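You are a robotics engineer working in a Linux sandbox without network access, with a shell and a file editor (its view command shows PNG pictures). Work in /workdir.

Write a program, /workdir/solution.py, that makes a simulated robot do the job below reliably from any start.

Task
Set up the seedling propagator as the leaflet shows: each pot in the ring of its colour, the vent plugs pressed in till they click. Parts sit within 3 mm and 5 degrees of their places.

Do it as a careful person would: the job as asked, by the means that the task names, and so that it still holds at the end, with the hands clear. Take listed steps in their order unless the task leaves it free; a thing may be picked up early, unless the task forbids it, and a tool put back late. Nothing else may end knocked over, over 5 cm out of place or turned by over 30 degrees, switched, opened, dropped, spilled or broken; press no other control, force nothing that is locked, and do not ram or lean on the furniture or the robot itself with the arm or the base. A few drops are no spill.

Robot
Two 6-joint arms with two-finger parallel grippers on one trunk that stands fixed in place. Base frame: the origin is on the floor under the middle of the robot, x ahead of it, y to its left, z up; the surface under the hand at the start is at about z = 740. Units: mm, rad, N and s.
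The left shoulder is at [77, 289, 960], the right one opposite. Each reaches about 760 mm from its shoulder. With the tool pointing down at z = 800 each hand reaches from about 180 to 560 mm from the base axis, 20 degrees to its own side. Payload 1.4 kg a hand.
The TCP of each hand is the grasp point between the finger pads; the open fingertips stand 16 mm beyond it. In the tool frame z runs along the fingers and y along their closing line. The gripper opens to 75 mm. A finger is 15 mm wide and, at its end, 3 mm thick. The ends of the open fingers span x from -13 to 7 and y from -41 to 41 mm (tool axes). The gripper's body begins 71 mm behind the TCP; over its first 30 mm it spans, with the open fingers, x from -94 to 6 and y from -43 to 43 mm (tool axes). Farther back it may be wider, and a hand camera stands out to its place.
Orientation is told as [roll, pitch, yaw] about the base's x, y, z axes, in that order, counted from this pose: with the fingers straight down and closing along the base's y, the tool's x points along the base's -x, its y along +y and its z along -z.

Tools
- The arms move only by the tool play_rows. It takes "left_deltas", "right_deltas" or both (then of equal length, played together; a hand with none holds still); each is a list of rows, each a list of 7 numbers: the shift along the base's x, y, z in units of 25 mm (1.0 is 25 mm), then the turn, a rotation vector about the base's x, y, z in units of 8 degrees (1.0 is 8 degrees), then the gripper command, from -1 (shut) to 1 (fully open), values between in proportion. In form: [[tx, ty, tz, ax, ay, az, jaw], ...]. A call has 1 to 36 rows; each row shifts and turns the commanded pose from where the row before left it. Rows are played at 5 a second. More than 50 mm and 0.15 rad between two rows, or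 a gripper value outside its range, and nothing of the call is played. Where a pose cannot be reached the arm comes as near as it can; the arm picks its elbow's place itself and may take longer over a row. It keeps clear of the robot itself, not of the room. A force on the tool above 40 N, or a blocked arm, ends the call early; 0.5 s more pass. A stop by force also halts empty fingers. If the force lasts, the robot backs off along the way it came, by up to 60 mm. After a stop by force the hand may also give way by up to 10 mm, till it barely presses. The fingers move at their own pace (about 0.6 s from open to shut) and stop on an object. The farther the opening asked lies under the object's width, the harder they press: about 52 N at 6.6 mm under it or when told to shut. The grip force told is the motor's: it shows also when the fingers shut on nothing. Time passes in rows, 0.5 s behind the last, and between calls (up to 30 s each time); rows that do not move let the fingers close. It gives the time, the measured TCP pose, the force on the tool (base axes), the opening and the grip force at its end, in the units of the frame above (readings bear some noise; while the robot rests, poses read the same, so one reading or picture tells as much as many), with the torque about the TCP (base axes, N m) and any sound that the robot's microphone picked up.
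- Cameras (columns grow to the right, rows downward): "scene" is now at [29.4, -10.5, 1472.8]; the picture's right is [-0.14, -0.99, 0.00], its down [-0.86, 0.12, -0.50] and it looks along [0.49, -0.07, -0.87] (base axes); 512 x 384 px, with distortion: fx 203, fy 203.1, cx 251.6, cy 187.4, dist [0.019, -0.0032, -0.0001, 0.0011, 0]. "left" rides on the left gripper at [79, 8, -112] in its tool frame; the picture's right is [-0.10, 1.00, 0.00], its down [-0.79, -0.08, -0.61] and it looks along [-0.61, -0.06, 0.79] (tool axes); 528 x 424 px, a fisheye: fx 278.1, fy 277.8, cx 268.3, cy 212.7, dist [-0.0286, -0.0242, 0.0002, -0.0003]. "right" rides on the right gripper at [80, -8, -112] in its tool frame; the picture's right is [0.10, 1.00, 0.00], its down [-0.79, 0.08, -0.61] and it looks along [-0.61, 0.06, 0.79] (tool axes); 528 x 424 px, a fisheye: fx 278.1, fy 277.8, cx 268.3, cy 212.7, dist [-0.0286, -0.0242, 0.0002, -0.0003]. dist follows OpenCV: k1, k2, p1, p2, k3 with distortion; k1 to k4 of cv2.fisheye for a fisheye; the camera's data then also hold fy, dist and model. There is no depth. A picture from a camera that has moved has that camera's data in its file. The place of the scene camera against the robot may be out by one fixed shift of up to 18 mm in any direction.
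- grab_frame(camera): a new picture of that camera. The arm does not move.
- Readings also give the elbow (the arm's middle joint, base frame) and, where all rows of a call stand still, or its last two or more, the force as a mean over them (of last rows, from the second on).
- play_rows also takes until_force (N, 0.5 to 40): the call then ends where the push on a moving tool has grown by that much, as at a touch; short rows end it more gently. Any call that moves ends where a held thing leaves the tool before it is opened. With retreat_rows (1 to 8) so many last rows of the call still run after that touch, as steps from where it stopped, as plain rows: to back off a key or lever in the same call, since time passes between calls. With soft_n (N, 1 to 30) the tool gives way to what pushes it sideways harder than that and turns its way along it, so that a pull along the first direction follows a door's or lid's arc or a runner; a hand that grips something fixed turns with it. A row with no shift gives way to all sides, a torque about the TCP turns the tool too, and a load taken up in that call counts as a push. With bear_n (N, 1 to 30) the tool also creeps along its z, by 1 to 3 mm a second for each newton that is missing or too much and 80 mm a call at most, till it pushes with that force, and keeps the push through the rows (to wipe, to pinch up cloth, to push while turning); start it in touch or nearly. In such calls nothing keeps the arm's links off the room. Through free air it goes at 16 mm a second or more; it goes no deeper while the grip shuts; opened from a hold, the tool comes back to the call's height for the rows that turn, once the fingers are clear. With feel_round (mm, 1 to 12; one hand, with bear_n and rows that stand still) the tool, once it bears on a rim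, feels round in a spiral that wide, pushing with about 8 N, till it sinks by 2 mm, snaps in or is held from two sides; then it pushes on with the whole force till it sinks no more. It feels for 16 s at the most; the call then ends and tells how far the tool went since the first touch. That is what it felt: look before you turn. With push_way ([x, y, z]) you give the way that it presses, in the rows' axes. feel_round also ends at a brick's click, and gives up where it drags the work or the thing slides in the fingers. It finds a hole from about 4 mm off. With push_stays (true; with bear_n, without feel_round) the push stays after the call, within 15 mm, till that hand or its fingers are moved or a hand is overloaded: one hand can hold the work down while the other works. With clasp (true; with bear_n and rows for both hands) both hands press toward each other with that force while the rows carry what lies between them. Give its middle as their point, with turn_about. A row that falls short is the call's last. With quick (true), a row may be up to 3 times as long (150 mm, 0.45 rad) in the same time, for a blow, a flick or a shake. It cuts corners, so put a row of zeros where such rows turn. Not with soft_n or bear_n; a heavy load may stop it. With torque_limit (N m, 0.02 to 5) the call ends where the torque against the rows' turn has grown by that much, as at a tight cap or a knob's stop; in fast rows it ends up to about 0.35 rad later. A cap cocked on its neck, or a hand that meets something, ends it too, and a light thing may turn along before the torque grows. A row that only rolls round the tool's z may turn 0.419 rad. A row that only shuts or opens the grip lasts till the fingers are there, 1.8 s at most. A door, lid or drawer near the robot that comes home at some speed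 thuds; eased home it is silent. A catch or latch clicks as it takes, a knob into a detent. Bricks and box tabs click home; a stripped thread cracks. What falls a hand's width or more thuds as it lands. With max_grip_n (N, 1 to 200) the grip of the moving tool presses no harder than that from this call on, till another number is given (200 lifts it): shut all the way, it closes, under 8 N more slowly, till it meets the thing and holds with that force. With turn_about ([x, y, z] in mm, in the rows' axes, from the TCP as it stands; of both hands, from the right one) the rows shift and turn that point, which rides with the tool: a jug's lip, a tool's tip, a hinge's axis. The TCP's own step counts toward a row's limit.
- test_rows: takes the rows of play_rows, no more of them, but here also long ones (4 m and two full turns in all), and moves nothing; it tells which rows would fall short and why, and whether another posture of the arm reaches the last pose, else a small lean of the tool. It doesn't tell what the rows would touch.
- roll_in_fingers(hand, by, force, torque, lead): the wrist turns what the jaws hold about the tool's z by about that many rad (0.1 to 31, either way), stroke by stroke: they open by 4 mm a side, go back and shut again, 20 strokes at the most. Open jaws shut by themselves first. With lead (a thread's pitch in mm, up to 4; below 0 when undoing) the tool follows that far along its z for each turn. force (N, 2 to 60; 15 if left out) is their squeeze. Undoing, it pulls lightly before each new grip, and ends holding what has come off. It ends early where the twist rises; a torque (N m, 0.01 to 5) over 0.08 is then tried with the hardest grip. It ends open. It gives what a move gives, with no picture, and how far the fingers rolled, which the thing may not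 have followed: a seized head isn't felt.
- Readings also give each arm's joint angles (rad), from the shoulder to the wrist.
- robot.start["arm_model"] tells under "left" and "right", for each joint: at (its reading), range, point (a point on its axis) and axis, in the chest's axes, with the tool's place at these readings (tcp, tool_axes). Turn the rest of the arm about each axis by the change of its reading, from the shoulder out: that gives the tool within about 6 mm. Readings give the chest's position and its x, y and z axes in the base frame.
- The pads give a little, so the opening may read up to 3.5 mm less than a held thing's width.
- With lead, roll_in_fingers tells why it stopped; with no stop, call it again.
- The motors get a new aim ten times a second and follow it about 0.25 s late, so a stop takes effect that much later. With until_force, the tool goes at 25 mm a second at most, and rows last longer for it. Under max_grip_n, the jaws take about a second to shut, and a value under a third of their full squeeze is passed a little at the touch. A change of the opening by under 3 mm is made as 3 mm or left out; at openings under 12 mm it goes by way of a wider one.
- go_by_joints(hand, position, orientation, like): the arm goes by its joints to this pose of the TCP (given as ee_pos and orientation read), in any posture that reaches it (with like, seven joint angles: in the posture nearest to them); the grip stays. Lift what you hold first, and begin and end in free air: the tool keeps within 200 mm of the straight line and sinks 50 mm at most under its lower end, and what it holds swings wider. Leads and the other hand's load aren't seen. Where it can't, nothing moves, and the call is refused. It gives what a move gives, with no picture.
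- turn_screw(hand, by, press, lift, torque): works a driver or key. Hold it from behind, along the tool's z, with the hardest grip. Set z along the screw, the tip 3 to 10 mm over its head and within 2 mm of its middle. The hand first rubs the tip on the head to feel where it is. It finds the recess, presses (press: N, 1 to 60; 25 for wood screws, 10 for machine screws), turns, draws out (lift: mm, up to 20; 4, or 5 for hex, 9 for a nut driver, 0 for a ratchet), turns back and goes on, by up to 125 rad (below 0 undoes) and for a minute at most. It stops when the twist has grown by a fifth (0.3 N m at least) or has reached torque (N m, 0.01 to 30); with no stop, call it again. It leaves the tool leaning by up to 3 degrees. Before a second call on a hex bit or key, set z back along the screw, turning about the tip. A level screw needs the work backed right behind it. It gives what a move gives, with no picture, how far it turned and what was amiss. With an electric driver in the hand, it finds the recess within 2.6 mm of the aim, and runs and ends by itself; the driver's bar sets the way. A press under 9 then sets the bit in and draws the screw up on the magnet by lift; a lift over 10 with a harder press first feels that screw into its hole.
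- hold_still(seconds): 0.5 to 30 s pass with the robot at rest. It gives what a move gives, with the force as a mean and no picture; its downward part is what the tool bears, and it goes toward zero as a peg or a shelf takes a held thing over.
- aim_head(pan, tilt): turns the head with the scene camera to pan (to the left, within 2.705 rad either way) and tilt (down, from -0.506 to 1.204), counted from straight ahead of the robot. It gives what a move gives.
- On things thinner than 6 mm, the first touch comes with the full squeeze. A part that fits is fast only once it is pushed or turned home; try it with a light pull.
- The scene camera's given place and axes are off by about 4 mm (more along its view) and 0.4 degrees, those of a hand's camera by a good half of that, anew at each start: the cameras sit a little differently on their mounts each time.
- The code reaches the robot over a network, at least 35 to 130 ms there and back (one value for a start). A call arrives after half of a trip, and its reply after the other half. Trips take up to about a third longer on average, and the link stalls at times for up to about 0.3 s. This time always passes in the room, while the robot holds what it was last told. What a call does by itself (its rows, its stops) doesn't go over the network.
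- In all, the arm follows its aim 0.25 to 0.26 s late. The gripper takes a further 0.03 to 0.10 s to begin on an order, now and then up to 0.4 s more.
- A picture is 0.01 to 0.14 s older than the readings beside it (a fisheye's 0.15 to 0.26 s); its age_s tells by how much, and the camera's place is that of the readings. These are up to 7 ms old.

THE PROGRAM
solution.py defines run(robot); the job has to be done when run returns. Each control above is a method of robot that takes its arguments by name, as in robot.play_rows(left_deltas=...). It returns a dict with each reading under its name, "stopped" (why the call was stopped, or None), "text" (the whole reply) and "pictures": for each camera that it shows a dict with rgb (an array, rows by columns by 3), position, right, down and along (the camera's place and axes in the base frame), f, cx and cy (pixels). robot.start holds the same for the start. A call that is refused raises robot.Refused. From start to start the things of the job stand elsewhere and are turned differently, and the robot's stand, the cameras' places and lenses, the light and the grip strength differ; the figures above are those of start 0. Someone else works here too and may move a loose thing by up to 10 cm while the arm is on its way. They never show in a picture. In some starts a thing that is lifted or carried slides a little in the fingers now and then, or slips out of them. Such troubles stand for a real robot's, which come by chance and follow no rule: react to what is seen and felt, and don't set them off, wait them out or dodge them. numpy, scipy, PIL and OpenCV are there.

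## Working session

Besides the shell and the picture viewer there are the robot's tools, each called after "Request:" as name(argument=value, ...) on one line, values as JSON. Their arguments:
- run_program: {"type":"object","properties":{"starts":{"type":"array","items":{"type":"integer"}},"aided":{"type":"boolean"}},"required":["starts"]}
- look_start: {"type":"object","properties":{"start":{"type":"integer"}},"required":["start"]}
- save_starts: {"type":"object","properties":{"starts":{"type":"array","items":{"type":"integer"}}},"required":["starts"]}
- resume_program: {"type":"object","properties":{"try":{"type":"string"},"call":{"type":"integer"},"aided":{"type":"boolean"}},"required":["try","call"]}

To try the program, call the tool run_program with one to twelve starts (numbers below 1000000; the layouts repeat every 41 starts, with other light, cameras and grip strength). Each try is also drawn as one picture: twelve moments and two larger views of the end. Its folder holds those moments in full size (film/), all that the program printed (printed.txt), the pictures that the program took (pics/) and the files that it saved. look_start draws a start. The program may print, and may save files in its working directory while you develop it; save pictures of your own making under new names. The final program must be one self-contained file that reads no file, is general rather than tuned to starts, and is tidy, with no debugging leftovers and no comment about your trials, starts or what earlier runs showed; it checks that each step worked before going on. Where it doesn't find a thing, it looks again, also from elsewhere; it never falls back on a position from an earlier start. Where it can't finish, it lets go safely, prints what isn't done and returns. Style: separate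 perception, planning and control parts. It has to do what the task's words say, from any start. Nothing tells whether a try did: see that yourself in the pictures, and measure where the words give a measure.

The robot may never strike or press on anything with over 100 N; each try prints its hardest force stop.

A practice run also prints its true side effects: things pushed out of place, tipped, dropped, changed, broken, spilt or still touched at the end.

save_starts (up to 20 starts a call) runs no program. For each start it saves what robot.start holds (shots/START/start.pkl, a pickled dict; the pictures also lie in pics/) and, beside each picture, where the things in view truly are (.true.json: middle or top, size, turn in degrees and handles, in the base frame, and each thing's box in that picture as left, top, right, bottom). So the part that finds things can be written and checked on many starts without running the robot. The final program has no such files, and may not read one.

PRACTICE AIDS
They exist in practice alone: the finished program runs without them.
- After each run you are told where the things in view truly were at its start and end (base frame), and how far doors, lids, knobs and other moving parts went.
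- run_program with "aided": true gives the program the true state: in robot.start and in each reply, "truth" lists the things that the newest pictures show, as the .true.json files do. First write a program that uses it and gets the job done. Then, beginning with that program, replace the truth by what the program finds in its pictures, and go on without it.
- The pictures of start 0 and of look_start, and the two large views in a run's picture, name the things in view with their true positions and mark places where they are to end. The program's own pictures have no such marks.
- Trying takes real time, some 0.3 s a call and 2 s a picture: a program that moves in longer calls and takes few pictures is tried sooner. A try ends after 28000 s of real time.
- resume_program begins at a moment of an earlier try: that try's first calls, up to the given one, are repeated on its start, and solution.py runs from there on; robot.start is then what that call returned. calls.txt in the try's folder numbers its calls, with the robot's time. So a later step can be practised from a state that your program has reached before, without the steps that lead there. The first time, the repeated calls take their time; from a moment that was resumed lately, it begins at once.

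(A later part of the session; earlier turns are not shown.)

```bash
cd /workdir && sed -n 396,714p src/c_percep.py
```

```text
def try_pose(shot, thing, deviations, screens):
    """Fits a stand-in for a part from a guessed pose, with the camera held fixed; gives its track."""
    belief = Belief()
    belief.reset(thing, deviations)
    return Fit(shot.view, Frame(pose=shot.camera), belief, [thing], screens).run()[thing]


class Finder:
    """Searches a stretch of the table for parts, in one picture that is laid flat at several heights."""
    CELL, LEVEL, RIM, COARSE = 3.0, 6.0, 45, 4

    def __init__(self, shot, area):
        self.shot, self.view, self.corner, self.deck = shot, shot.view, np.r_[area[0], TABLE], make_deck().hull
        nodes = (np.arange(0, (b - a) / self.CELL + 2 * self.RIM, self.COARSE) for a, b in zip(*area))
        x, y = ((cells + (self.COARSE - 1) / 2 - self.RIM) * self.CELL for cells in nodes)
        self.nodes = self.corner + np.stack(np.meshgrid(x, y, [0], indexing="ij"), -1)[:, :, 0]

    def _flat(self, level, colour):
        """How much of a colour each cell of a level plane has, unless the deck hides it."""
        nodes = self.nodes + self.LEVEL * level * UP
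        hidden = self.deck.blocks(self.shot.camera[:3, 3], nodes.reshape(-1, 3), 3).reshape(nodes.shape[:2])
        pixels, shown = (cv2.resize(np.float32(grid), None, fx=self.COARSE, fy=self.COARSE)
                         for grid in (self.view.pixels(carry(inverse(self.shot.camera), nodes)), ~hidden))
        image = np.clip(self.view.maps[..., colour], 0, 1) * self.view.field
        return cv2.GaussianBlur(self.view.sample(image, pixels) * shown, (0, 0), 0.6)

    @staticmethod
    def _probes(kind, rest):
        """Points just inside and just outside the outline of a part that rests so, with their colours and signs."""
        standing = kind.is_round and not rest.lies
        points, _, outward, colours = kind.edges(carry(inverse(rest.pose), [-280 * standing, 0, 400]), 0.012)
        chosen = np.flatnonzero(colours != COLOURS.index("light"))
        chosen = chosen[::max(1, len(chosen) // 40)]
        inside, outside = (2.5, 6) if kind.is_round else (3, 9)
        probes = np.vstack([points[chosen] - inside * outward[chosen], points[chosen] + outside * outward[chosen]])
        return carry(rest.pose, probes), np.tile(colours[chosen], 2), np.repeat([1, -1], len(chosen)) / len(chosen)

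    def guesses(self, kind, rest):
        """Yields the poses, with the table's wood around them, at which the probes meet their colours, best first."""
        probes, colours, signs = self._probes(kind, rest)
        rows, columns = self.COARSE * np.array(self.nodes.shape[:2]) - 2 * self.RIM
        flat = functools.lru_cache(maxsize=None)(self._flat)
        yaws = np.arange(0, 360, (15 if rest.lies else 45) if kind.is_round else 8) * DEG
        scores = np.zeros((len(yaws), rows, columns), np.float32)
        for score, yaw in zip(scores, yaws):
            cells = np.rint(probes @ about_z(yaw).T / [self.CELL, self.CELL, self.LEVEL]).astype(int)
            for (i, j, level), colour, sign in zip(cells + [self.RIM, self.RIM, 0], colours, signs):
                score += np.float32(sign) * flat(level, colour)[i:i + rows, j:j + columns]
        wood = ndimage.uniform_filter(flat(0, COLOURS.index("wood")), int(2 * (kind.hull.radius + 25) / self.CELL))
        best = scores.max(0) * (wood[self.RIM:-self.RIM, self.RIM:-self.RIM] > 0.12)
        peaks = np.argwhere((best == ndimage.maximum_filter(best, 13)) & (best > 0.2))
        for i, j in sorted(peaks, key=lambda peak: -best[tuple(peak)]):
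            place = self.corner + [self.CELL * i, self.CELL * j, 0]
            yield make_pose(place, about_z(yaws[scores[:, i, j].argmax()])) @ rest.pose

    def sighting(self, kind, rest, guess, screens):
        """How sure it is that a kind of part rests near a guessed pose, and in which pose."""
        eye, thing = self.shot.camera[:3, 3], Thing(kind, pose=guess)
        track = try_pose(self.shot, thing, thing.spread(7, 10, 2, 6), screens)
        sight = thing.pose[:3, 3] - eye
        place = eye + sight * (TABLE + rest.pose[2, 3] - eye[2]) / sight[2]
        return track.quality * track.in_view, rest.below(make_pose(place, thing.pose[:3, :3]))


class Eye:
    """The frames that lead from one arm's readings to its true tool and camera, each with its own kind of error."""
    PLAY = spread(1.3, 1.2, 0.22, 0.2)
    SAG = np.array([0.008, 0.01, 0.018, 0.026, 0.028, 0.04])

    def __init__(self, arm, mount, belief):
        self.arm, self.belief, self.last_joints = arm, belief, None
        self.base = Frame()
        self.posture = Posture(arm, self.base)
        self.flange = Frame(self.posture)
        self.tool = Frame(self.flange)
        self.camera = Frame(self.tool, mount)
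        self.posture.read(arm.inverse(make_pose([380, 280 * arm.sign, 900], FINGERS_DOWN)))
        for frame, deviations in ((self.base, spread(7, 5)), (self.posture, self.SAG), (self.flange, spread(7, 5)),
                                  (self.tool, self.PLAY), (self.camera, spread(2.5, 2.5, 0.2, 0.2))):
            belief.reset(frame, deviations)
        belief.pin(self.tool, 3)

    def move_to(self, joints):
        """Takes the joints' readings at a new picture; the farther they moved, the less of the old play holds."""
        moved = 0 if self.last_joints is None else np.abs(joints - self.last_joints).sum()
        keep = 0.9 * np.exp(-moved / 0.4)
        self.posture.read(joints)
        self.tool.pose, self.last_joints = nudged(np.eye(4), keep * step_between(np.eye(4), self.tool.pose)), joints
        self.belief.reset(self.tool, self.PLAY, keep)
        self.belief.loosen(self.posture, np.full(6, 0.0015 * np.sqrt(moved)))

    def bearing(self, frame):
        """The level way from the camera to a frame."""
        return unit((frame.world - self.camera.world)[:3, 3] * [1, 1, 0])

    def joints_for(self, tools):
        """The readings at which the true tool has one or many given poses."""
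        poses = inverse(self.base.pose) @ tools @ inverse(self.flange.pose @ self.tool.pose)
        return self.arm.inverse(poses) - self.posture.offsets

    def tool_at(self, joints):
        return self.base.pose @ self.arm.forward(joints + self.posture.offsets) @ self.flange.pose @ self.tool.pose


def squeezed(thing, hold, tool):
    """The pose that a thing takes when the fingers close on it: square to their pads and midway between them."""
    own, across = thing.world, tool[:3, 1]
    line = unit(across - own[:3, 2] * (own[:3, 2] @ across)) if thing.kind.is_round else own[:3, :3] @ hold[:3, 1]
    pivot = make_pose(carry(own @ hold, PAD_MIDDLE))
    step = np.r_[across * (across @ (tool[:3, 3] - pivot[:3, 3])), turn_between(line, across)]
    return nudged(pivot, step) @ inverse(pivot) @ own


def slid(pose, angle, way):
    """The pose, in the tool's frame, of a held part that has turned between the pads and slid some way down."""
    return make_pose(PAD_MIDDLE, about_y(angle)) @ make_pose(-PAD_MIDDLE) @ pose @ make_pose(-way * UP)


class Shot:
    """A picture with the readings that belong to it."""

    def __init__(self, eye, picture, opening, held):
        self.eye, self.joints, self.opening = eye, eye.posture.joints, opening
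        self.tool, self.camera = eye.tool.world, eye.camera.world
        self.view = View(picture, self.camera)
        self.load = [(held.kind, held.pose)] if held else []

    def riders(self, tool):
        """The hand and what it holds, with the tool at a given pose."""
        hand = Thing(hand_kind(round(self.opening)), pose=tool)
        return [hand, *(Thing(kind, pose=tool @ pose) for kind, pose in self.load)]


class Scene:
    """All that is known of the parts and of the hands' true poses.

    A part is lost while its place is unknown, doubted when a picture has missed it, and faint once that proved wrong.
    """
    WHOLE_TABLE = np.array([[146, -740], [850, 580]])

    def __init__(self, parts):
        self.belief, self.parts, self.deck = Belief(), parts, Thing(make_deck())
        self.lost, self.doubted, self.faint, self.fallen, self.refuted = set(parts), set(), set(), set(), []

    @property
    def things(self):
        """The parts whose places are known."""
        return [part for part in self.parts if self.lost.isdisjoint(part.lineage())]

    def attach(self, thing, parent, deviations, world=None):
        """Ties a thing to the frame that now carries it (None for the table)."""
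        world = thing.world if world is None else world
        thing.parent, thing.pose = parent, inverse(parent.world) @ world if parent else world
        self.belief.reset(thing, deviations)
        self.lost.discard(thing)
        self.doubted.discard(thing)

    def give_up(self, thing):
        """Notes that a close look did not find a thing where it was thought to be."""
        self.lost.add(thing)
        self.refuted.append((thing.kind, thing.world[:2, 3]))

    def screens(self, shot, subject, tool=None):
        """What may hide a subject in a shot, or would if the shot were taken with the tool at another pose."""
        standing = [thing for thing in self.things if thing is not subject and shot.eye.tool not in thing.lineage()]
        riders = shot.riders(shot.tool if tool is None else tool)
        return [self.deck, *standing, *(riders[:1] if subject.parent is shot.eye.tool else riders)]

    def would_see(self, shot, tool, thing):
        """Which part of a thing's edges a shot would show if it were taken with the tool at another pose."""
        track = Track(thing)
        track.choose_edges(shot.view, tool @ shot.eye.camera.pose, self.screens(shot, thing, tool))
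        return track.seen

    def calibrate(self, shot):
        """Finds how the camera sits on the hand, from the outline of the open fingers."""
        fingers = Thing(OpenFingers(shot.opening), shot.eye.tool)
        Fit(shot.view, shot.eye.camera, self.belief, [fingers], []).run()

    def observe(self, shot):
        """Updates the poses from a shot and notes the things that it misses; gives the track of each thing."""
        shot.eye.move_to(shot.joints)
        things = self.things
        for thing in things:
            self.belief.loosen(thing, thing.spread(0.2, yaw=0.05) * (0.4 if thing.parent else 1))
        hand = Thing(hand_kind(round(shot.opening)), shot.eye.tool)
        tracks = Fit(shot.view, shot.eye.camera, self.belief, things, [*things, hand, self.deck]).run()
        shot.tool, shot.camera = shot.eye.tool.world, shot.eye.camera.world
        self.doubted |= {thing for thing in things if tracks[thing].absent}
        self.doubted -= {thing for thing in things if tracks[thing].good and tracks[thing].in_view > 0.5}
        return tracks

    def _try_poses(self, thing, shot, parent, poses, deviations):
        """The tracks of a thing fitted from its present pose and from others, given in a parent's frame."""
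        frame, screens = Frame(pose=parent.world) if parent else Frame(), self.screens(shot, thing)
        return [try_pose(shot, Thing(thing.kind, frame, pose), deviations, screens)
                for pose in [inverse(frame.pose) @ thing.world, *poses]]

    def try_seat(self, thing, shot, seat):
        """Tests whether a part has come to rest on its seat after all."""
        pose, deviations = inverse(seat.parent.world) @ nudged(thing.world, seat.miss(thing)), thing.spread(1, 1, 1, 1)
        present, seated = self._try_poses(thing, shot, seat.parent, [pose], deviations)
        better = seated.good and seated.beats(present)
        DBG.note("   refit", *[f"{t.count}/{t.match:.2f}/t{lean(t.thing.world) / DEG:.0f}" for t in (present, seated)], better)  # dbg
        if better:
            self.attach(thing, seat.parent, deviations, seated.thing.world)
        return better

    def try_slides(self, track, shot):
        """Tests whether a held part that matches badly has slid or turned far between the pads."""
        thing, is_round = track.thing, track.thing.kind.is_round
        if track.match > 0.75 or track.in_view < 0.5:
            return False
        most = 96 if is_round and track.match < 0.5 else 24
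        poses = [slid(thing.pose, angle * DEG, way) for angle in range(-most, most + 1, 12) for way in (0, 4)]
        near, *others = self._try_poses(thing, shot, thing.parent, poses, 3 * SLIDING)
        best = max([near, *(other for other in others if other.beats(near))], key=lambda other: other.evidence)
        better = best.beats(track) and best.match > (0.7 if is_round else 0.55)
        better &= best.count > max(40, 0.7 * track.count)
        DBG.note("   refit", *[f"{t.count}/{t.match:.2f}/t{lean(t.thing.world) / DEG:.0f}" for t in (near, best)], better)  # dbg
        if better:
            self.attach(thing, thing.parent, 3 * SLIDING, best.thing.world)
        return better

    def _rests(self, thing):
        """A thing that was seen before may lie on its side now, and one that has fallen may even stand on its head."""
        rests = [rest for rest in thing.kind.rests if thing in self.fallen or not rest.is_upturned]
        return rests if thing in self.belief.frames else rests[:1]

    def reconsider(self, track, shot):
        """Tests from close by whether a small part that has fallen, or that matches badly, rests in another way."""
        thing = track.thing
        if thing.parent or not thing.kind.is_round or thing not in self.fallen and track.match > 0.7:
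            return False
        axis, kind = thing.world[:3, 2], thing.kind
        poses = [make_pose(TABLE * UP, about_z(np.arctan2(axis[1], axis[0]) + yaw * DEG)) @ rest.pose
                 for rest in self._rests(thing) for yaw in range(0, 360, 30 if rest.lies else 360)]
        poses = [shifted(pose, (thing.middle - carry(pose, kind.hull.centre)) * [1, 1, 0]) for pose in poses]
        tracks = self._try_poses(thing, shot, None, poses, spread(3, 0.5, 0, 8))
        best = max(tracks, key=lambda track: track.balance)
        found = best.thing
        better = best.match > max(0.7, tracks[0].match - 0.02) and best.balance > tracks[0].balance + 4
        better &= best.count > 20 and found.world[:3, 2] @ axis < 0.9
        DBG.note("   refit", *[f"{t.count}/{t.match:.2f}/t{lean(t.thing.world) / DEG:.0f}" for t in (tracks[0], best)], better)  # dbg
        if better:
            self.attach(thing, None, found.spread(3, yaw=3), found.rest.below(found.world))
            self.fallen.add(thing)
        return better

    def is_taken(self, kind, pose):
        """Whether a known thing already stands where this one is thought to be."""
        middle = carry(pose, kind.hull.centre)
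        return any(other.kind.hull.distance(carry(inverse(other.world), middle)) < 6 for other in self.things)

    def support(self, thing, pose, shots):
        """How well all shots together bear out a small part near this pose, and the pose that they agree on."""
        guess, belief, sure, total = Thing(thing.kind, pose=pose), Belief(), 0, 0.4
        belief.reset(guess, guess.spread(6, yaw=4))
        for shot in sorted(shots, key=lambda shot: length(shot.camera[:3, 3] - pose[:3, 3])):
            belief.loosen(guess, spread(1.2, 0.5))
            track = Fit(shot.view, Frame(pose=shot.camera), belief, [guess], self.screens(shot, thing)).run()[guess]
            sure, total = sure + track.quality * track.in_view ** 2, total + track.in_view ** 2
        return sure / total, make_pose([*guess.pose[:2, 3], pose[2, 3]], guess.pose[:3, :3])

    def locate(self, thing, finders, least=0.5):
        """Looks for a lost thing all over the finders' shots, and enters it if it is there."""
        kind = thing.kind
        sightings = [one for rest in self._rests(thing) for one in self._sightings(thing, rest, finders, least)]
        refuted = [place for other, place in self.refuted if other is kind]
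        sightings = [(quality - 0.2 * any(length(place - pose[:2, 3]) < 25 for place in refuted), pose)
                     for quality, pose in sightings]
        DBG.note("   sightings", *[f"{q:.2f}/{p[:2, 3].round()}t{lean(p) / DEG:.0f}" for q, p in sightings])  # dbg
        quality, pose = max(sightings, key=lambda sighting: sighting[0], default=(0, None))
        if quality > least:
            if kind.name == "tray" and pose[:3, 0] @ thing.world[:3, 0] < 0:
                pose = pose @ kind.turns[1]
            self.attach(thing, None, Thing(kind, pose=pose).spread(6 if kind.is_round else 25, yaw=4), pose)
            if is_lying(pose):
                self.fallen.add(thing)
        return quality > least

    def _sightings(self, thing, rest, finders, least):
        """Distinct sightings of a thing that rests in a given way. A less strict search also tries more guesses."""
        kind, found, sightings = thing.kind, [], []
        for finder in finders:
            guesses = (guess for guess in finder.guesses(kind, rest) if not self.is_taken(kind, guess))
            found += [finder.sighting(kind, rest, guess, self.screens(finder.shot, thing))
                      for guess in itertools.islice(guesses, 5 if least >= 0.5 else 12)]
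        for quality, pose in sorted(found, key=lambda sighting: -sighting[0]):
            is_new = all(length(pose[:2, 3] - other[:2, 3]) > 14 for _, other in sightings)
            if quality > min(least + 0.1, 0.5) and is_new and not self.is_taken(kind, pose):
                sightings.append((quality, pose))
        if kind.is_round:
            return [self.support(thing, pose, [finder.shot for finder in finders]) for _, pose in sightings[:7]]
        return sightings

    def relocate(self, thing, shots):
        """Looks for a thing around its last place; tells whether it was found."""
        area = np.clip(thing.world[:2, 3] + [[-170], [170]], *self.WHOLE_TABLE)
        self.lost.add(thing)
        found = self.locate(thing, [Finder(shot, area) for shot in shots])
        self.lost.discard(thing)
        if found:
            self.observe(shots[-1])
        return found

    def survey(self, shots, least):
        """Finds the large parts first: they show how the arms sag, which sharpens the search for the small ones."""
        for large in (True, False):
            finders = [Finder(shot, self.WHOLE_TABLE) for shot in shots]
            for thing in (part for part in self.parts if part in self.lost and part.kind.is_round != large):
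                if self.locate(thing, finders, least) and large:
                    for shot in sorted(shots, key=lambda shot: length(shot.camera[:3, 3] - thing.pose[:3, 3])):
                        self.observe(shot)
                    finders = [Finder(shot, self.WHOLE_TABLE) for shot in shots]
            for shot in shots:
                self.observe(shot)
```

```bash
cd /workdir && cat src/e_control.py | sed -n 1,340p
```

```text
# ======================================================================================================================
# Control
# ======================================================================================================================

# Poses of the left hand (mirrored for the right) high above the table: x, y, z, tilt and yaw in degrees.
PARK = (230, 430, 1000, 0, 0)
SURVEYS = [[(430, 400, 970, 10, 0), (500, 250, 970, 15, 0), (400, 160, 970, 10, -10), (230, 120, 980, 0, -10), PARK],
           [(320, 540, 950, 0, 40), (500, 470, 950, 30, 0), (540, 330, 950, 30, -25), (500, 90, 950, 25, -10),
            (330, 60, 940, 5, -55), (290, 270, 950, -10, 0), PARK]]
# What a miss counts for (in mm) for each mm or rad along and about x, y and z.
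MISS_WEIGHTS = np.array([1, 1, 0.4, 20, 20, 70])
# Where a part is tried in turn when it catches on a rim: mm along and across the line of sight.
PECKS = [(0, 0), (0, 0), (-1.5, 0), (1.5, 0), (0, 1.3), (0, -1.3), (-2.8, 0), (2.8, 0)]
# The soft arm creeps away from the camera as a part touches, so small and large parts are aimed this much short.
CREEP, LARGE_CREEP = 0.8, 1.3
MAX_ROUNDS, MAX_ATTEMPTS = 100, 16


class Mishap(Exception):
    """A move went wrong, and the job goes on from how things stand now."""


class Unfinished(Exception):
    """A step of the job cannot be done."""


def raised(step, height, way=UP):
    return step + np.r_[height * way, 0, 0, 0]


class Hand:
    """Moves one arm and its gripper.

    Friction lets each joint rest anywhere in a band around its command. The band's middle drifts and is learnt.
    """
    BAND = np.array([0.0025, 0.019, 0.008, 0.006, 0.005, 0.004])
    STRIDE = 3.5

    def __init__(self, robot, side, belief):
        self.robot, self.side, self.arm = robot, side, Arm(side)
        tool = self.arm.forward(self._read_joints(robot.start))
        self.eye = Eye(self.arm, inverse(tool) @ camera_pose(robot.start["pictures"][side]), belief)
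        self.jaw, self.parked, self.clicked, self.shot = WIDEST, False, False, None
        self.move, self.width, self.way = None, 0.0, UP
        self._read(robot.start)
        self.command, self.middle = self.joints, np.zeros(6)

    @property
    def tool(self):
        return self.eye.tool.world

    @property
    def held(self):
        return self.move.thing if self.move else None

    def _read_joints(self, reply):
        """The third of the seven readings belongs to no joint of these arms."""
        return np.delete(reply[self.side + "_joint angles"], 2)

    def _read(self, reply):
        self.joints = self._read_joints(reply)
        self.opening, self.force = reply[self.side + "_opening"], np.array(reply[self.side + "_contact_force"])
        if self.held and self.held.kind.snaps and any(word in str(reply.get("heard")) for word in ("snap", "click")):
            self.clicked = True
        self.eye.posture.read(self.joints)

    def play(self, commands, rests=1, **options):
        """Plays commands for the joints, one a row."""
        rows, last = [], self.arm.forward(self.command)
        for pose in map(self.arm.forward, commands):
            step = step_between(last, pose)
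            parts = int(max(length(step[:3]) / 48, length(step[3:]) / 0.14)) + 1
            rows, last = rows + [[*step[:3] / 25 / parts, *step[3:] / (8 * DEG) / parts]] * parts, pose
        rows = [[*map(float, row), 2 * self.jaw / WIDEST - 1] for row in rows + [[0] * 6] * rests]
        self.parked = False
        for first in range(0, len(rows), 36):
            reply = self.robot.play_rows(**{self.side + "_deltas": rows[first:first + 36]}, **options)
            self._read(reply)
            DBG.played(self, commands, reply)  # dbg
            if reply["stopped"] or "out of reach" in reply["text"]:
                self.restart()
                reason = (reply["stopped"] or "out of reach").split(": ")[-1].split(";")[0]
                raise Mishap(f"the {self.side} arm was stopped ({reason})")
        self.command = commands[-1] if len(commands) else self.command

    def restart(self):
        """Makes the pose in which the arm stands its commanded one."""
        reply = self.robot.hold_still(seconds=1.0)
        self._read(reply)
        self.command, self.middle = self.joints, np.zeros(6)
        with contextlib.suppress(self.robot.Refused):
            self._read(self.robot.go_by_joints(hand=self.side, position=reply[self.side + "_ee_pos"],
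                                               orientation=reply[self.side + "_orientation"],
                                               like=reply[self.side + "_joint angles"]))

    def follow(self, waypoints, learn=True, rests=1):
        """Takes the joints through waypoints, with the command of each moving joint at the leading end of its band."""
        commands, last, ways = [], self.joints, np.zeros(6)
        for joints in waypoints:
            moving = np.abs(joints - last) > 0.0004
            ways, last = np.where(moving, np.sign(joints - last), ways), np.where(moving, joints, last)
            command = last + self._bounded(self.middle, last) + ways * self.BAND
            commands.append(np.clip(command, *self.arm.LIMITS.T + [[0.005], [-0.005]]))
        self.play(commands, rests + 3 * int(min(self.joints[2], last[2]) < EASY_ELBOW + 0.15))
        lag = self.command - self.joints
        if np.abs(lag).max() > 0.15:
            DBG.note("RESTART", lag.round(3).tolist())  # dbg
            self.restart()
        elif learn:
            friction = np.where(ways, ways * self.BAND, np.clip(lag - self.middle, -self.BAND, self.BAND))
            self.middle = self._bounded(self.middle + 0.4 * (lag - friction - self.middle), self.joints)
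        if self.held and self.opening < self.width - 3.5:
            raise Mishap(f"the {self.held.kind.name} slipped")

    @staticmethod
    def _bounded(middle, joints):
        """A nearly stretched arm falls shorter of its command than a bent one."""
        bound = 0.04 + 0.06 * ramp(joints[2], 0.8, 0.65)
        return np.clip(middle, -bound, bound)

    def relax(self):
        """Stops pushing on whatever the hand touches."""
        self.follow([self.joints])

    def travel(self, legs):
        """Follows legs of waypoints, each with a gentle start and end."""
        waypoints, self.way = [self.joints], UP
        for leg in (leg for leg in legs if np.abs(leg[-1] - leg[0]).max() > 0.002):
            poses = [self.arm.forward(joints) for joints in leg]
            steps = np.array([step_between(*pair) for pair in zip(poses, poses[1:])])
            swings = np.abs(np.diff(leg, axis=0)).max(1)
            needs = [length(steps[:, :3]) / 28, length(steps[:, 3:]) / 0.085, swings / 0.05]
            times = np.r_[0, np.cumsum(np.max(needs, 0) + 1e-6)]
            marks = times[-1] * (1 - np.cos(np.linspace(0, np.pi, int(times[-1]) + 5)[1:])) / 2
            waypoints += list(np.array([np.interp(marks, times, column) for column in leg.T]).T)
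        self.follow(waypoints, rests=2)

    def go_high(self, x, y, z, tilt, yaw):
        """Goes straight to a pose high above the table, given as for the left hand."""
        axes = about_z(self.arm.sign * yaw * DEG) @ about_y(-tilt * DEG) @ FINGERS_DOWN
        self.travel([np.linspace(self.joints, self.arm.inverse(make_pose([x, self.arm.sign * y, z], axes)), 20)])

    def _change(self, frame, step, spare_shoulder):
        """The change of the joints for a small step of a frame that rides with the tool."""
        weights = np.array([1, 1, 1, 25, 25, 60])
        slopes = self.arm.jacobian(self.joints + self.eye.posture.offsets, frame.world[:3, 3]) * weights[:, None]
        slopes[:, 1] *= not spare_shoulder
        return np.linalg.solve(slopes.T @ slopes + 4 * np.eye(6), slopes.T @ (step * weights))

    def steer(self, frame, step, spare_shoulder=False, learn=True, elbow=0.46):
        """Shifts a frame that rides with the tool, and turns the tool about it.

        The shoulder's joint sticks and then jumps, so small steps are left to the others, at the cost of a slight lean.
        """
        pivot = make_pose(frame.world[:3, 3])

        def way(count):
            tools = [nudged(pivot, step * k / count) @ inverse(pivot) @ self.tool for k in range(1, count + 1)]
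            return self.arm.within(self.eye.joints_for(np.array(tools)), elbow)

        if length(step[:3]) > 9 and not spare_shoulder or length(step[3:]) > 0.06:
            rows = max(length(step[:3]) / 11, length(step[3:]) / 0.04, np.abs(way(1) - self.joints).max() / 0.035)
            waypoints = way(int(rows) + 2)
        else:
            change = self._change(frame, step, spare_shoulder or abs(self._change(frame, step, False)[1]) < 0.014)
            rows = int(np.abs(change).max() / 0.035) + 2
            waypoints = self.arm.within(np.linspace(self.joints, self.joints + change, rows + 1)[1:])
        self.follow(waypoints, learn)

    def settle(self, frame, miss, tolerance):
        """Steers a frame that rides with the tool until its miss, as the readings give it, is within the tolerance."""
        for attempt in range(6):
            if length(miss() * MISS_WEIGHTS) < tolerance * (1 + 0.15 * attempt):
                break
            self.steer(frame, miss())

    def lower(self, frame, miss, floor, gate=0.0, stray=np.inf):
        """Lowers a frame in short steps till it is this high above where it has no miss; tells if the way was free.

        A frame that has caught lags, bears force or strays aside. Well past a gate it is pushed on against rubbing.
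        """
        aim = -miss()[2]
        while aim > floor:
            if length(miss()[:2]) > stray:
                return False
            aim = max(aim - self.STRIDE, floor)
            self.steer(frame, raised(miss(), aim), learn=False)
            lag = -miss()[2] - aim
            DBG.note("   lower", aim, miss(), self.force)  # dbg
            if lag > 8 or lag > 2.5 and self.force[2] > (6 if aim + lag < gate - 3 else 3):
                return False
        return True

    def press(self, frame):
        """Pushes straight down, harder and harder, till something clicks. Each joint leads by its share of the load."""
        start, lead = self.command, self.arm.jacobian(self.joints, frame.world[:3, 3])[2] / -self.arm.STIFFNESS
        force = 0
        while not self.clicked and force < 27:
            force += 3
            self.play([start + lead * (force - 1.5), start + lead * force])
        DBG.note("pressed", force, self.force, self.clicked)  # dbg
        self.play([start + lead * force * k / 3 for k in (2, 1, 0)])
        return self.clicked

    def rise(self, height):
        """Goes up along the way by which the hand came down."""
        if height > 3:
            self.steer(self.eye.tool, raised(np.zeros(6), height, self.way), elbow=min(EASY_ELBOW, self.joints[2]))

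    def set_jaw(self, opening, **options):
        self.jaw = float(opening)
        self.play([], rests=2, **options)

    def shoot(self):
        reply = self.robot.grab_frame(camera=self.side)
        DBG.shot(self, reply)  # dbg
        self.shot = Shot(self.eye, reply["pictures"][self.side], self.opening, self.held)
        return self.shot

    def park(self):
        if not self.parked:
            self.rise(920 - self.tool[2, 3])
            self.go_high(*PARK)
            self.parked = True


class Workplace:
    """Both hands and what they see: looking, searching, taking and putting."""

    def __init__(self, robot, parts):
        self.robot, self.scene, self.planner, self.aim = robot, Scene(parts), None, None
        self.hands = {hand.eye: hand for hand in (Hand(robot, side, self.scene.belief) for side in ("left", "right"))}

    # Moving about

    def park(self, but=None):
        for hand in self.hands.values():
            if hand is not but:
                hand.park()

    def go_over(self, hand, tool, height=0.0, opening=None, way=UP):
        """Takes a hand to some height over a pose, with the other one out of the way. An empty hand keeps high."""
        self.aim, tool = (hand.eye, tool), shifted(tool, height * way)
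        self.park(but=hand)
        if opening or hand.way is ASLANT:
            hand.rise(SAFE_HEIGHT - hand.tool[2, 3])
        hand.jaw = float(opening or hand.jaw)
        goal = hand.arm.within(hand.eye.joints_for(tool), EASY_ELBOW)
        hand.travel(self.planner.path(hand.eye, hand.joints, goal, opening or hand.opening, hand.held))
        if length(step_between(hand.tool, tool) * [1, 1, 1, 150, 150, 150]) > 40:
            raise Mishap(f"the {hand.side} hand did not get there")
        hand.way = way

    # Looking

    def begin(self):
        """Finds the leaflets with the head's camera and the parts with those of the hands."""
        self.park()
        self.robot.aim_head(pan=0.0, tilt=0.85)
        leaflets = find_leaflets(self.robot.grab_frame(camera="scene")["pictures"]["scene"])
        self.survey()
        self.planner = Planner(self.scene, list(self.hands), leaflets)

    def survey(self):
        """Looks over the whole table for the lost parts; if one is missing, again from elsewhere and less strictly."""
        shots = []
        for poses, least in zip([*SURVEYS, []], (0.5, 0.35, 0.22)):
            self.park()
            for hand in self.hands.values():
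                hand.jaw = WIDEST
                for pose in poses:
                    hand.go_high(*pose)
                    shots.append(hand.shoot())
                    self.scene.calibrate(shots[-1])
                hand.parked = True
            self.scene.survey(shots, least)
            for hand in self.hands.values():
                hand.eye.move_to(hand.joints)
            DBG.scene(self, "survey")  # dbg
            if not self.scene.lost:
                return
        raise Unfinished("not found: " + ", ".join(thing.kind.name for thing in self.scene.lost))

    def look(self, hand, *shifted_things):
        """Takes a picture and updates the scene, allowing for some things having been shifted a little."""
        for thing in shifted_things:
            self.scene.belief.loosen(thing, thing.spread(2.5, yaw=1.5))
        tracks = self.scene.observe(hand.shoot())
        DBG.tracks(self, hand, tracks)  # dbg
        return tracks

    def look_again(self, hand, *shifted_things):
        """Lets the arm come to rest and takes another picture, allowing for more play in the arm than is usual."""
        hand.play([], rests=4)
        self.scene.belief.loosen(hand.eye.tool, 3 * Eye.PLAY)
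        DBG.note("AGAIN")  # dbg
        return self.look(hand, *shifted_things)

    def expect(self, hand, thing, tracks):
        """Makes sure that a picture shows a thing where it was last seen or, if hidden, what it is joined to."""
        def shows():
            own, joined = tracks[thing], [track for other, track in tracks.items() if other.root is thing.root]
            hidden = own.in_view < 0.5 and sum(track.count for track in joined if track.good) > 40
            return own.good or hidden or thing in self.scene.faint and own.count > 20 and own.match > 0.3

        if not shows():
            tracks = self.look_again(hand, thing.root)
        if not shows():
            self.scene.doubted.add(thing)
            raise Mishap(f"the {thing.kind.name} is not where it was")

    def check_load(self, hand, *shifted_things):
        """Looks at the held part, which may have slid or turned between the pads."""
        self.scene.belief.loosen(hand.held, SLIDING, PAD_MIDDLE)
        tracks = self.look(hand, *shifted_things)
        return self.scene.observe(hand.shot) if self.scene.try_slides(tracks[hand.held], hand.shot) else tracks

    def go_round(self, thing):
        """Takes an empty hand to one good viewpoint of a thing after the other, and yields the hand at each."""
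        for eye, tool in self.planner.outlooks(thing, [hand.shot for hand in self.hands.values()]):
            self.go_over(self.hands[eye], tool, opening=WIDEST)
            yield self.hands[eye]

    def look_over(self, thing, seat):
        """Looks from elsewhere at a large part that seems to sit badly, as it hides its base from straight above."""
        hands = self.go_round(seat.parent)
        while seat.fault(thing) > 0.9 * seat.tolerance and (hand := next(hands, None)):
            self.look(hand, thing, seat.parent)
            DBG.note("looked over", seat.miss(thing), "fault", seat.fault(thing))  # dbg

    def search(self, thing, seat):
        """Looks from several sides for a part that a picture has missed: in its place, on its seat and nearby."""
        scene, shots, matches = self.scene, [], []
        near_seat = seat and length(seat.miss(thing)[:2]) < 40
        if thing.parent and thing.kind.is_round and not thing.kind.snaps:
            scene.belief.loosen(thing, spread(tilt=6), carry(seat.pose, seat.gates[-1][0] * UP))
        for hand in self.go_round(thing):
            track = self.look(hand, thing.root)[thing]
```

```bash
cd /workdir && cat src/e_control.py | sed -n 340,670p
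```

```text
            track = self.look(hand, thing.root)[thing]
            if scene.reconsider(track, hand.shot) or track.convincing:
                return True
            if near_seat and scene.try_seat(thing, hand.shot, seat):
                return True
            shots.append(hand.shot)
            if scene.relocate(thing, shots):
                DBG.note("relocated", thing.kind.name, thing.world[:3, 3])  # dbg
                return True
            matches.append(track.match * (thing.parent is not None or track.in_view > 0.5))
        return bool(matches) and (max(matches) > 0.3 if thing.parent else np.median(matches) > 0.4)

    # Taking and putting

    def take(self, move):
        """Grips a part and lifts it."""
        hand, thing, grip = self.hands[move.eye], move.thing, move.grip
        tool = thing.world @ move.hold

        def miss(height):
            return lambda: raised(step_between(hand.tool, thing.world @ move.hold), height, move.way)

        def look(*shifted_things):
            tracks = self.look(hand, *shifted_things)
            if self.scene.reconsider(tracks[thing], hand.shot):
                raise Mishap(f"the {thing.kind.name} rests otherwise than it seemed to")
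            return tracks

        self.go_over(hand, tool, max(HOVER, SAFE_HEIGHT - tool[2, 3]), move.opening, move.way)
        self.expect(hand, thing, look(thing.root))
        for height, tolerance in ((grip.depth + 9, 2.5), (0, 1.6)):
            hand.settle(hand.eye.tool, miss(height), tolerance)
            if not look()[thing].good and self.look_again(hand)[thing].absent and thing not in self.scene.faint:
                raise Mishap(f"the {thing.kind.name} is not where it was")
        hand.settle(hand.eye.tool, miss(0), 1.0)
        DBG.note("grasp miss", miss(0)())  # dbg
        if length(miss(0)() * MISS_WEIGHTS) < 4:
            hand.set_jaw(0, max_grip_n=grip.squeeze)
        DBG.note("closed", hand.opening, grip.width)  # dbg
        if not -4.5 < hand.opening - grip.width < 1.5 + 3 * move.skew:
            hand.set_jaw(move.opening, max_grip_n=200)
            self.scene.doubted.add(thing)
            raise Mishap(f"the fingers missed the {thing.kind.name}")
        pose = squeezed(thing, move.hold, hand.tool)
        self.scene.attach(thing, hand.eye.tool, IN_HAND + 6 * move.skew * SLIDING, pose)
        hand.move, hand.width, hand.clicked = move, hand.opening, False
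        self.look(hand)
        hand.rise(20)
        self.check_load(hand)

    def put(self, hand, seat):
        """Sets the held part on a seat and lets go of it."""
        thing = hand.held

        def seating():
            cost, tool = self.planner.seating(hand.move, seat)
            if not np.isfinite(cost):
                raise Mishap(f"the {thing.kind.name} cannot be put down as it is held")
            return tool

        if seat.parent and not thing.kind.is_round:
            self.go_over(hand, self.planner.beside(hand.shot, thing, shifted(seating(), seat.hover * UP), seat.parent))
            self.expect(hand, seat.parent, self.check_load(hand, seat.parent))
        self.go_over(hand, seating(), seat.hover)
        self.come_near(hand, seat)
        if seat.gates:
            self.guide_in(hand, seat)
        else:
            hand.lower(thing, lambda: seat.miss(thing), -4)
            self.check_load(hand)
        if seat.roomy:
            self.centre(hand, seat)
        self.let_go(hand, seat)
        if seat.parent and not thing.kind.is_round:
            self.look_over(thing, seat)

    def come_near(self, hand, seat):
        """Looks at the held part and its seat from where both show well, then goes most of the way down."""
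        thing = hand.held
        if seat.parent and thing.kind.is_round:
            self.expect(hand, seat.parent, self.check_load(hand, seat.parent.root))
        else:
            self.check_load(hand)
        if seat.parent and thing in self.scene.doubted - self.scene.faint:
            raise Mishap(f"the {thing.kind.name} does not show in the hand")
        hand.settle(thing, lambda: raised(seat.miss(thing), seat.hover - 22), 2.5)

    def guide_in(self, hand, seat):
        """Lowers the held part through the seat's gates; where it catches it is lifted and tried a little aside.

        A large part that keeps catching on its last gate is left resting there, to be taken anew.
        """
        thing, gates, large = hand.held, seat.gates, not hand.held.kind.is_round
        ahead, lesson = hand.eye.bearing(seat), np.zeros(3)
        for tried, (along, across) in enumerate(PECKS, 1):
            offset = along * ahead + across * np.cross(UP, ahead) + large * (lesson - LARGE_CREEP * ahead)
            offset /= max(length(offset) / 2.8, 1)

            def miss():
                step = seat.miss(thing)
                inside = ramp(gates[-1][0] + step[2], 4, 11)
                return step + np.r_[offset + inside * (seat.slack() - CREEP * ahead), 0, 0, 0]

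            for (height, tolerance), (floor, _) in zip(gates, [*gates[1:], (-6, 0)]):
                self.line_up(hand, lambda: raised(miss(), height + 3), tolerance)
                hand.steer(thing, raised(miss(), height - 2.5), spare_shoulder=True, learn=False)
                DBG.note("entered", raised(miss(), height), hand.force)  # dbg
                if not hand.lower(thing, miss, floor + 3, height, 3 + 2.5 * tolerance):
                    break
            if not hand.clicked:
                self.check_load(hand)
            DBG.note("down", seat.miss(thing), "fault", seat.fault(thing), hand.force)  # dbg
            if hand.clicked or seat.has_taken(thing) and (not thing.kind.snaps or hand.press(thing)):
                return
            left, lesson = -seat.miss(thing)[2], seat.miss(thing)[:3] * [0.4, 0.4, 0]
            if not large:
                hand.rise(seat.hover - left)
                self.scene.belief.loosen(thing, TURNING, PAD_MIDDLE)
                self.come_near(hand, seat)
            elif tried >= 4 and left < gates[-1][0] + 2:
                return
            else:
                gates = [gate for gate in seat.gates if gate[0] < left + 7] or seat.gates[-1:]
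                hand.rise(gates[0][0] + 3 - left)
        raise Mishap(f"the {thing.kind.name} does not go in")

    def line_up(self, hand, miss, tolerance):
        """Steers and looks in turn till a picture shows the held part where it should be."""
        for _ in range(4):
            hand.settle(hand.held, miss, tolerance)
            self.look(hand)
            DBG.note("align", miss())  # dbg
            if length(miss() * MISS_WEIGHTS) < 1.4 * tolerance:
                return
        hand.settle(hand.held, miss, tolerance)

    def centre(self, hand, seat):
        """Eases the held part, which stands in its seat, to the middle of its place, just clear of the floor.

        If it seems to be above the floor, it is farther along the line of sight than it seems.
        """
        height = -seat.miss(hand.held)[2]
        offset = seat.slack() - 0.6 * np.clip(height, -1.5, 1.5) * hand.eye.bearing(seat)
        for _ in range(6):
            step = raised(seat.miss(hand.held) + np.r_[offset, 0, 0, 0], height + 0.5)
            DBG.note("centred", step, offset, height)  # dbg
            if height > 3 or length(step[:2]) < 0.9:
                break
            hand.steer(hand.held, 0.7 * step, spare_shoulder=True, learn=False)

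    def let_go(self, hand, seat):
        """Opens the fingers, draws them up and looks at how the part stands."""
        thing, grip = hand.held, hand.move.grip
        hand.relax()
        pose = thing.world if seat.parent else thing.rest.below(thing.world)
        self.scene.attach(thing, seat.parent, thing.spread(1, 1, 1, 1), pose)
        hand.move = None
        hand.set_jaw(grip.opening(RELEASE_GAP), max_grip_n=200)
        hand.rise(grip.depth + 14)
        convincing = self.look(hand)[thing].convincing
        if seat.parent and not (convincing and seat.fault(thing) < seat.tolerance):
            self.scene.try_seat(thing, hand.shot, seat)
        if not convincing:
            self.scene.doubted.add(thing)
        DBG.note("released", seat.miss(thing), "fault", seat.fault(thing))  # dbg
        DBG.scene(self, "put", thing)  # dbg

    def empty_hands(self):
        """After a mishap, sets down what a hand still holds and notes what it has lost."""
        for hand in (hand for hand in self.hands.values() if hand.held):
            thing, move = hand.held, hand.move
            hand.play([], rests=4)
            if hand.opening < hand.width / 2:
                self.scene.attach(thing, None, thing.spread(5, yaw=3), thing.rest.below(thing.world))
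                self.scene.doubted.add(thing)
                self.scene.fallen.add(thing)
                hand.move = None
            elif hand.clicked:
                self.let_go(hand, move.seat)
            else:
                hand.width = hand.opening
                seat = self.planner.aside(move)
                if seat is None:
                    raise Unfinished(f"there is no room to set the {thing.kind.name} down")
                self.put(hand, seat)

    def end(self):
        """Leaves nothing in the hands and takes them out of the way."""
        for hand in self.hands.values():
            with contextlib.suppress(Mishap, self.robot.Refused):
                if hand.held:
                    thing, below = hand.held, Seat(None, hand.held.rest.below(hand.held.world))
                    hand.move = None
                    hand.lower(thing, lambda: raised(np.zeros(6), below.miss(thing)[2]), -4)
                    hand.set_jaw(min(hand.opening + 14, WIDEST))
            for _ in range(3):
                with contextlib.suppress(Mishap, self.robot.Refused):
                    hand.park()


class Job:
    """The steps of the leaflet, each of them checked before the next begins."""

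    def __init__(self, robot):
        tray, rack, dome, tube, gauge = map(Thing, (make_tray(), make_rack(), make_dome(), make_tube(), make_float()))
        pots = {colour: Thing(make_pot(colour)) for colour in RINGS}
        plugs = [Thing(kind) for kind in [make_plug()] * len(VENTS)]
        self.tray, self.plugs, self.steps = tray, plugs, [[rack], [tube], [gauge], list(pots.values()), [dome], plugs]
        self.seats = seats = {}
        seats[rack] = Seat(tray, make_pose(TRAY_FLOOR * UP), 3.0, [(LEDGE - TRAY_FLOOR, 1.3), (3.5, 0.6)])
        seats[tube] = Seat(rack, np.eye(4), 4.5, [(PLATE, 0.6)], seats[rack])
        seats[gauge] = Seat(tube, make_pose(TUBE_FLOOR * UP), 4.5, [(40, 0.6)], seats[tube])
        for colour, pot in pots.items():
            seats[pot] = Seat(rack, make_pose([*RINGS[colour], 0]), 5.0, [(PLATE, 1.0)], seats[rack], True)
        seats[dome] = Seat(tray, make_pose(LEDGE * UP), 4.8, [(48, 2.5), (RIM - LEDGE, 0.8)])
        for plug, x in zip(plugs, VENTS):
            seats[plug] = Seat(dome, make_pose([x, 0, ROOF - STUB]), 4.5, [(STUB, 0.6)])
        plain = [tray, rack, dome, pots["yellow"], pots["blue"], pots["orange"], gauge, *plugs]
        self.place = Workplace(robot, [*plain, pots["white"], tube])
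        self.scene, self.done, self.snapped = self.place.scene, set(), set()
        self.attempts, self.searches = collections.Counter(), collections.Counter()
        self.tray_is_placed, self.latest = False, None

    @property
    def to_do(self):
        return [thing for step in self.steps for thing in step if thing not in self.done]

    def run(self):
        for _ in range(MAX_ROUNDS):
            try:
                if not self.place.planner:
                    self.place.begin()
                self.place.empty_hands()
                self.clear_doubts()
                self.check_seats()
                if self.doubts():
                    continue
                if not self.to_do:
                    return
                self.carry_out(self.next_move())
            except (Mishap, self.place.robot.Refused, np.linalg.LinAlgError) as mishap:
                print(f"Trying again: {mishap}.")
                if self.place.aim:
                    self.place.planner.shun(*self.place.aim)
                DBG.note("MISHAP", str(mishap))  # dbg
        raise Unfinished("too much went wrong")

    def doubts(self):
        """The parts that a picture has missed, but for those under the dome and those often missed wrongly."""
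        covered = [thing for step in self.steps[:4] for thing in step] if self.steps[4][0] in self.done else []
        return [thing for thing in self.scene.parts
                if thing in self.scene.doubted and thing not in covered and self.searches[thing] < 3]

    def clear_doubts(self):
        while self.doubts():
            thing = self.doubts()[0]
            seat, was_done, place = self.seats.get(thing), thing in self.done, thing.middle
            DBG.note("SEARCH", thing.kind.name); DBG.focus = [thing]  # dbg
            self.searches[thing] += 1
            if self.place.search(thing, seat):
                self.scene.doubted.discard(thing)
                if length(thing.middle - place) < 6 and thing not in self.scene.fallen:
                    self.scene.faint.add(thing)
                if was_done and (thing.parent is not seat.parent or thing is self.latest and not self.sits(thing)):
                    self.done.discard(thing)
            elif was_done:
                self.scene.doubted.discard(thing)
            else:
                self.scene.give_up(thing)
                self.place.survey()

    def sits(self, thing):
        seat = self.seats[thing]
        fits = seat.fault(thing) < seat.tolerance * (0.9 + 0.1 * self.attempts[thing])
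        return thing.parent is seat.parent and (thing in self.snapped if thing.kind.snaps else fits)

    def check_seats(self):
        """Ticks off the parts that are seen on their seats. After the last of several, their base is looked over."""
        for step in self.steps:
            for thing in (thing for thing in step if thing not in self.done and self.sits(thing)):
                seat, self.latest = self.seats[thing], thing
                self.scene.attach(thing, seat.parent, thing.spread(0.6, 0.1, 0.1, 0.4), seat.settled(thing))
                self.done.add(thing)
                DBG.note("DONE", thing.kind.name)  # dbg
                if len(step) > 1 and self.done.issuperset(step):
                    self.scene.doubted.add(seat.parent)
                    self.searches.clear()

    def next_move(self):
        planner = self.place.planner
        if not self.tray_is_placed:
            places = {self.tray: np.eye(4)}
            for thing in self.to_do:
                places[thing] = places[self.seats[thing].parent] @ self.seats[thing].pose
            move = planner.tray_move(self.tray, {thing: places[thing] for thing in self.to_do})
            if move and self.attempts[self.tray] < 3:
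                return move
            self.tray_is_placed = True
        step = next(step for step in self.steps if self.to_do[0] in step)
        things = [thing for thing in step if thing not in self.done]
        if things == self.plugs:
            self.seats.update(zip(things, planner.pair_off(things, [self.seats[thing] for thing in things])))
        return planner.first_of({thing: self.seats[thing] for thing in things})

    def carry_out(self, move):
        thing, hand = move.thing, self.place.hands[move.eye]
        if not np.isfinite(move.cost):
            raise Unfinished(f"there is no way to bring the {thing.kind.name} to its place")
        if self.attempts[thing] >= MAX_ATTEMPTS:
            raise Unfinished(f"the {thing.kind.name} could not be fitted")
        DBG.move(thing, move)  # dbg
        self.attempts[thing] += 1
        self.searches[thing] = 0
        self.place.take(move)
        try:
            self.place.put(hand, move.seat)
        finally:
            if hand.clicked and thing.kind.snaps:
                self.snapped.add(thing)
        self.tray_is_placed = True


def run(robot):
    job = Job(robot)
    try:
        job.run()
        print("The propagator is set up.")
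    except Exception as reason:
        DBG.note(traceback.format_exc())  # dbg
        print(f"Stopped: {reason}. Not in place: {', '.join(thing.kind.name for thing in job.to_do)}.")
    job.place.end()
```

```bash
cd /workdir && export OMP_NUM_THREADS=1 OPENBLAS_NUM_THREADS=1 && grep -n -i -A12 "def make_deck" src/b_models.py; grep -n "DECK" src/*.py; python build.py; python tmp/surv3.py 047_start75 10 "white pot"; cat tmp/asheld.py | head -40; cat tmp/mont.py | head -30
```

```text
186:def make_deck():
187-    return Kind("deck", [box((-100, DECK_FRONT), (-455, 455), (DECK_BOTTOM, DECK_TOP))])
188-
189-
190-class OpenFingers:
191-    """The outline of the open fingers, as the hand's own camera sees it."""
192-    name, solids, is_round, is_flat = "fingers", (), False, False
193-    OUTLINE = np.array([[-46.9, 1.95, -32.8], [-7.05, 0, 13.9], [7.9, 0, 14.1], [6.6, 3.04, 12], [6.1, 7.72, -12.1],
194-                        [7.3, 22.65, -51.3]])
195-
196-    def __init__(self, opening):
197-        self.outlines = [(self.OUTLINE + [0, opening / 2, 0]) * [1, side, 1] for side in (1, -1)]
198-
src/a_geometry.py:30:DECK_FRONT, DECK_BOTTOM, DECK_TOP = 161.0, 840.0, 860.0
src/b_models.py:187:    return Kind("deck", [box((-100, DECK_FRONT), (-455, 455), (DECK_BOTTOM, DECK_TOP))])
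src/d_plan.py:22:    return ASLANT if carry(thing.world, thing.kind.vertices)[:, 0].min() < DECK_FRONT + 20 else UP
src/d_plan.py:79:        self.near = max(middles[:, 0].min() + 10, DECK_FRONT + 80)
src/d_plan.py:122:        ahead = world[..., :1] + way[0] * np.maximum(DECK_BOTTOM - 14 - world[..., 2:], 0) - DECK_FRONT
src/d_plan.py:123:        heights[ahead - 11 < self.MARGINS] = DECK_TOP + 14
src/d_plan.py:176:        slant, ahead = np.arccos(unit(camera)[..., 2]) / DEG, tools[..., 0, 3] + camera[..., 0] - DECK_FRONT
2370 lines
4 [ 152.  144. 1096.] 12 match 0.75 fill 0.57 q 0.70 view 0.41 seen 0.57 [ 179. -371.  750.] rank [] 28 284,310 581,-35 617,61 293,-374 668,415 548,424 686,-149 305,-560 254,421 458,418 260,-491 449,-284
9 [ 154. -141. 1098.] 19 match 0.71 fill 0.73 q 0.71 view 0.74 seen 0.66 [ 181. -373.  740.] rank [] 23 254,421 281,286 395,-563 554,418 704,61 683,-5 353,-533 671,-188 614,73 785,-449 608,-173 605,400
10 [ 152. -437. 1114.] 29 match 1.00 fill 0.86 q 1.00 view 0.96 seen 0.74 [ 179. -372.  743.] rank [] 29 668,-335 614,-557 722,-263 656,37 677,-272 365,-563 782,-248 254,-563 293,-563 317,-563 194,-563 785,-338
support 0.7042313111059344
__name__='x'
exec(open('/workdir/tmp/show.py').read())
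import types
def scene_of(S,n):
    s=S[n]; things=[Thing(KINDS[name],pose=T) for name,T,*_ in s['things']]
    sc=Scene(things); sc.lost.clear(); eyes=[]
    for side in('left','right'):
        eyes.append(Eye(Arm(side),inverse(s['tool'])@s['cam'],sc.belief))
    pl=Planner(sc,eyes,[]); first=S[min(k for k in S if 'things' in S[k])]
    pl.ground=Ground([Thing(KINDS[name],pose=T) for name,T,*_ in first['things']],[])
    return sc,pl,eyes,{t.kind.name:t for t in things}
if 'asheld' in sys.argv[0]:
    S=load('runs/023_start12'); sc,pl,eyes,T=scene_of(S,86)
    pot=T['yellow pot']; seat=Seat(T['rack'],make_pose([*RINGS['yellow'],0]))
    hold=Holds(pot.kind,[(pot.kind.grips[0],inverse(pot.world)@S[86]['tool'])])
    R=pl.reaches[eyes[1]]; tools,costs=R.strains(hold,seat.world,True); rel=pl.relief(pot)
    print(costs); print(rel.headroom(tools[0],hand_points(52)).T)
    print({n:t.world[:3,3] for n,t in T.items()})
import sys, cv2, numpy as np
def mont(files, cols, scale=1.0, out='tmp/m.png', crop=None):
    ims=[]
    for f in files:
        im=cv2.imread(f) if isinstance(f,str) else f
        if crop: im=im[crop[1]:crop[3],crop[0]:crop[2]]
        im=cv2.resize(im,None,fx=scale,fy=scale,interpolation=cv2.INTER_CUBIC)
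        ims.append(im)
    h=max(i.shape[0] for i in ims); w=max(i.shape[1] for i in ims)
    rows=(len(ims)+cols-1)//cols
    M=np.zeros((rows*h,cols*w,3),np.uint8)
    for k,i in enumerate(ims):
        r,c=divmod(k,cols); M[r*h:r*h+i.shape[0],c*w:c*w+i.shape[1]]=i
    cv2.imwrite(out,M)
if __name__=='__main__':
    mont(sys.argv[4:],int(sys.argv[1]),float(sys.argv[2]),sys.argv[3])
```

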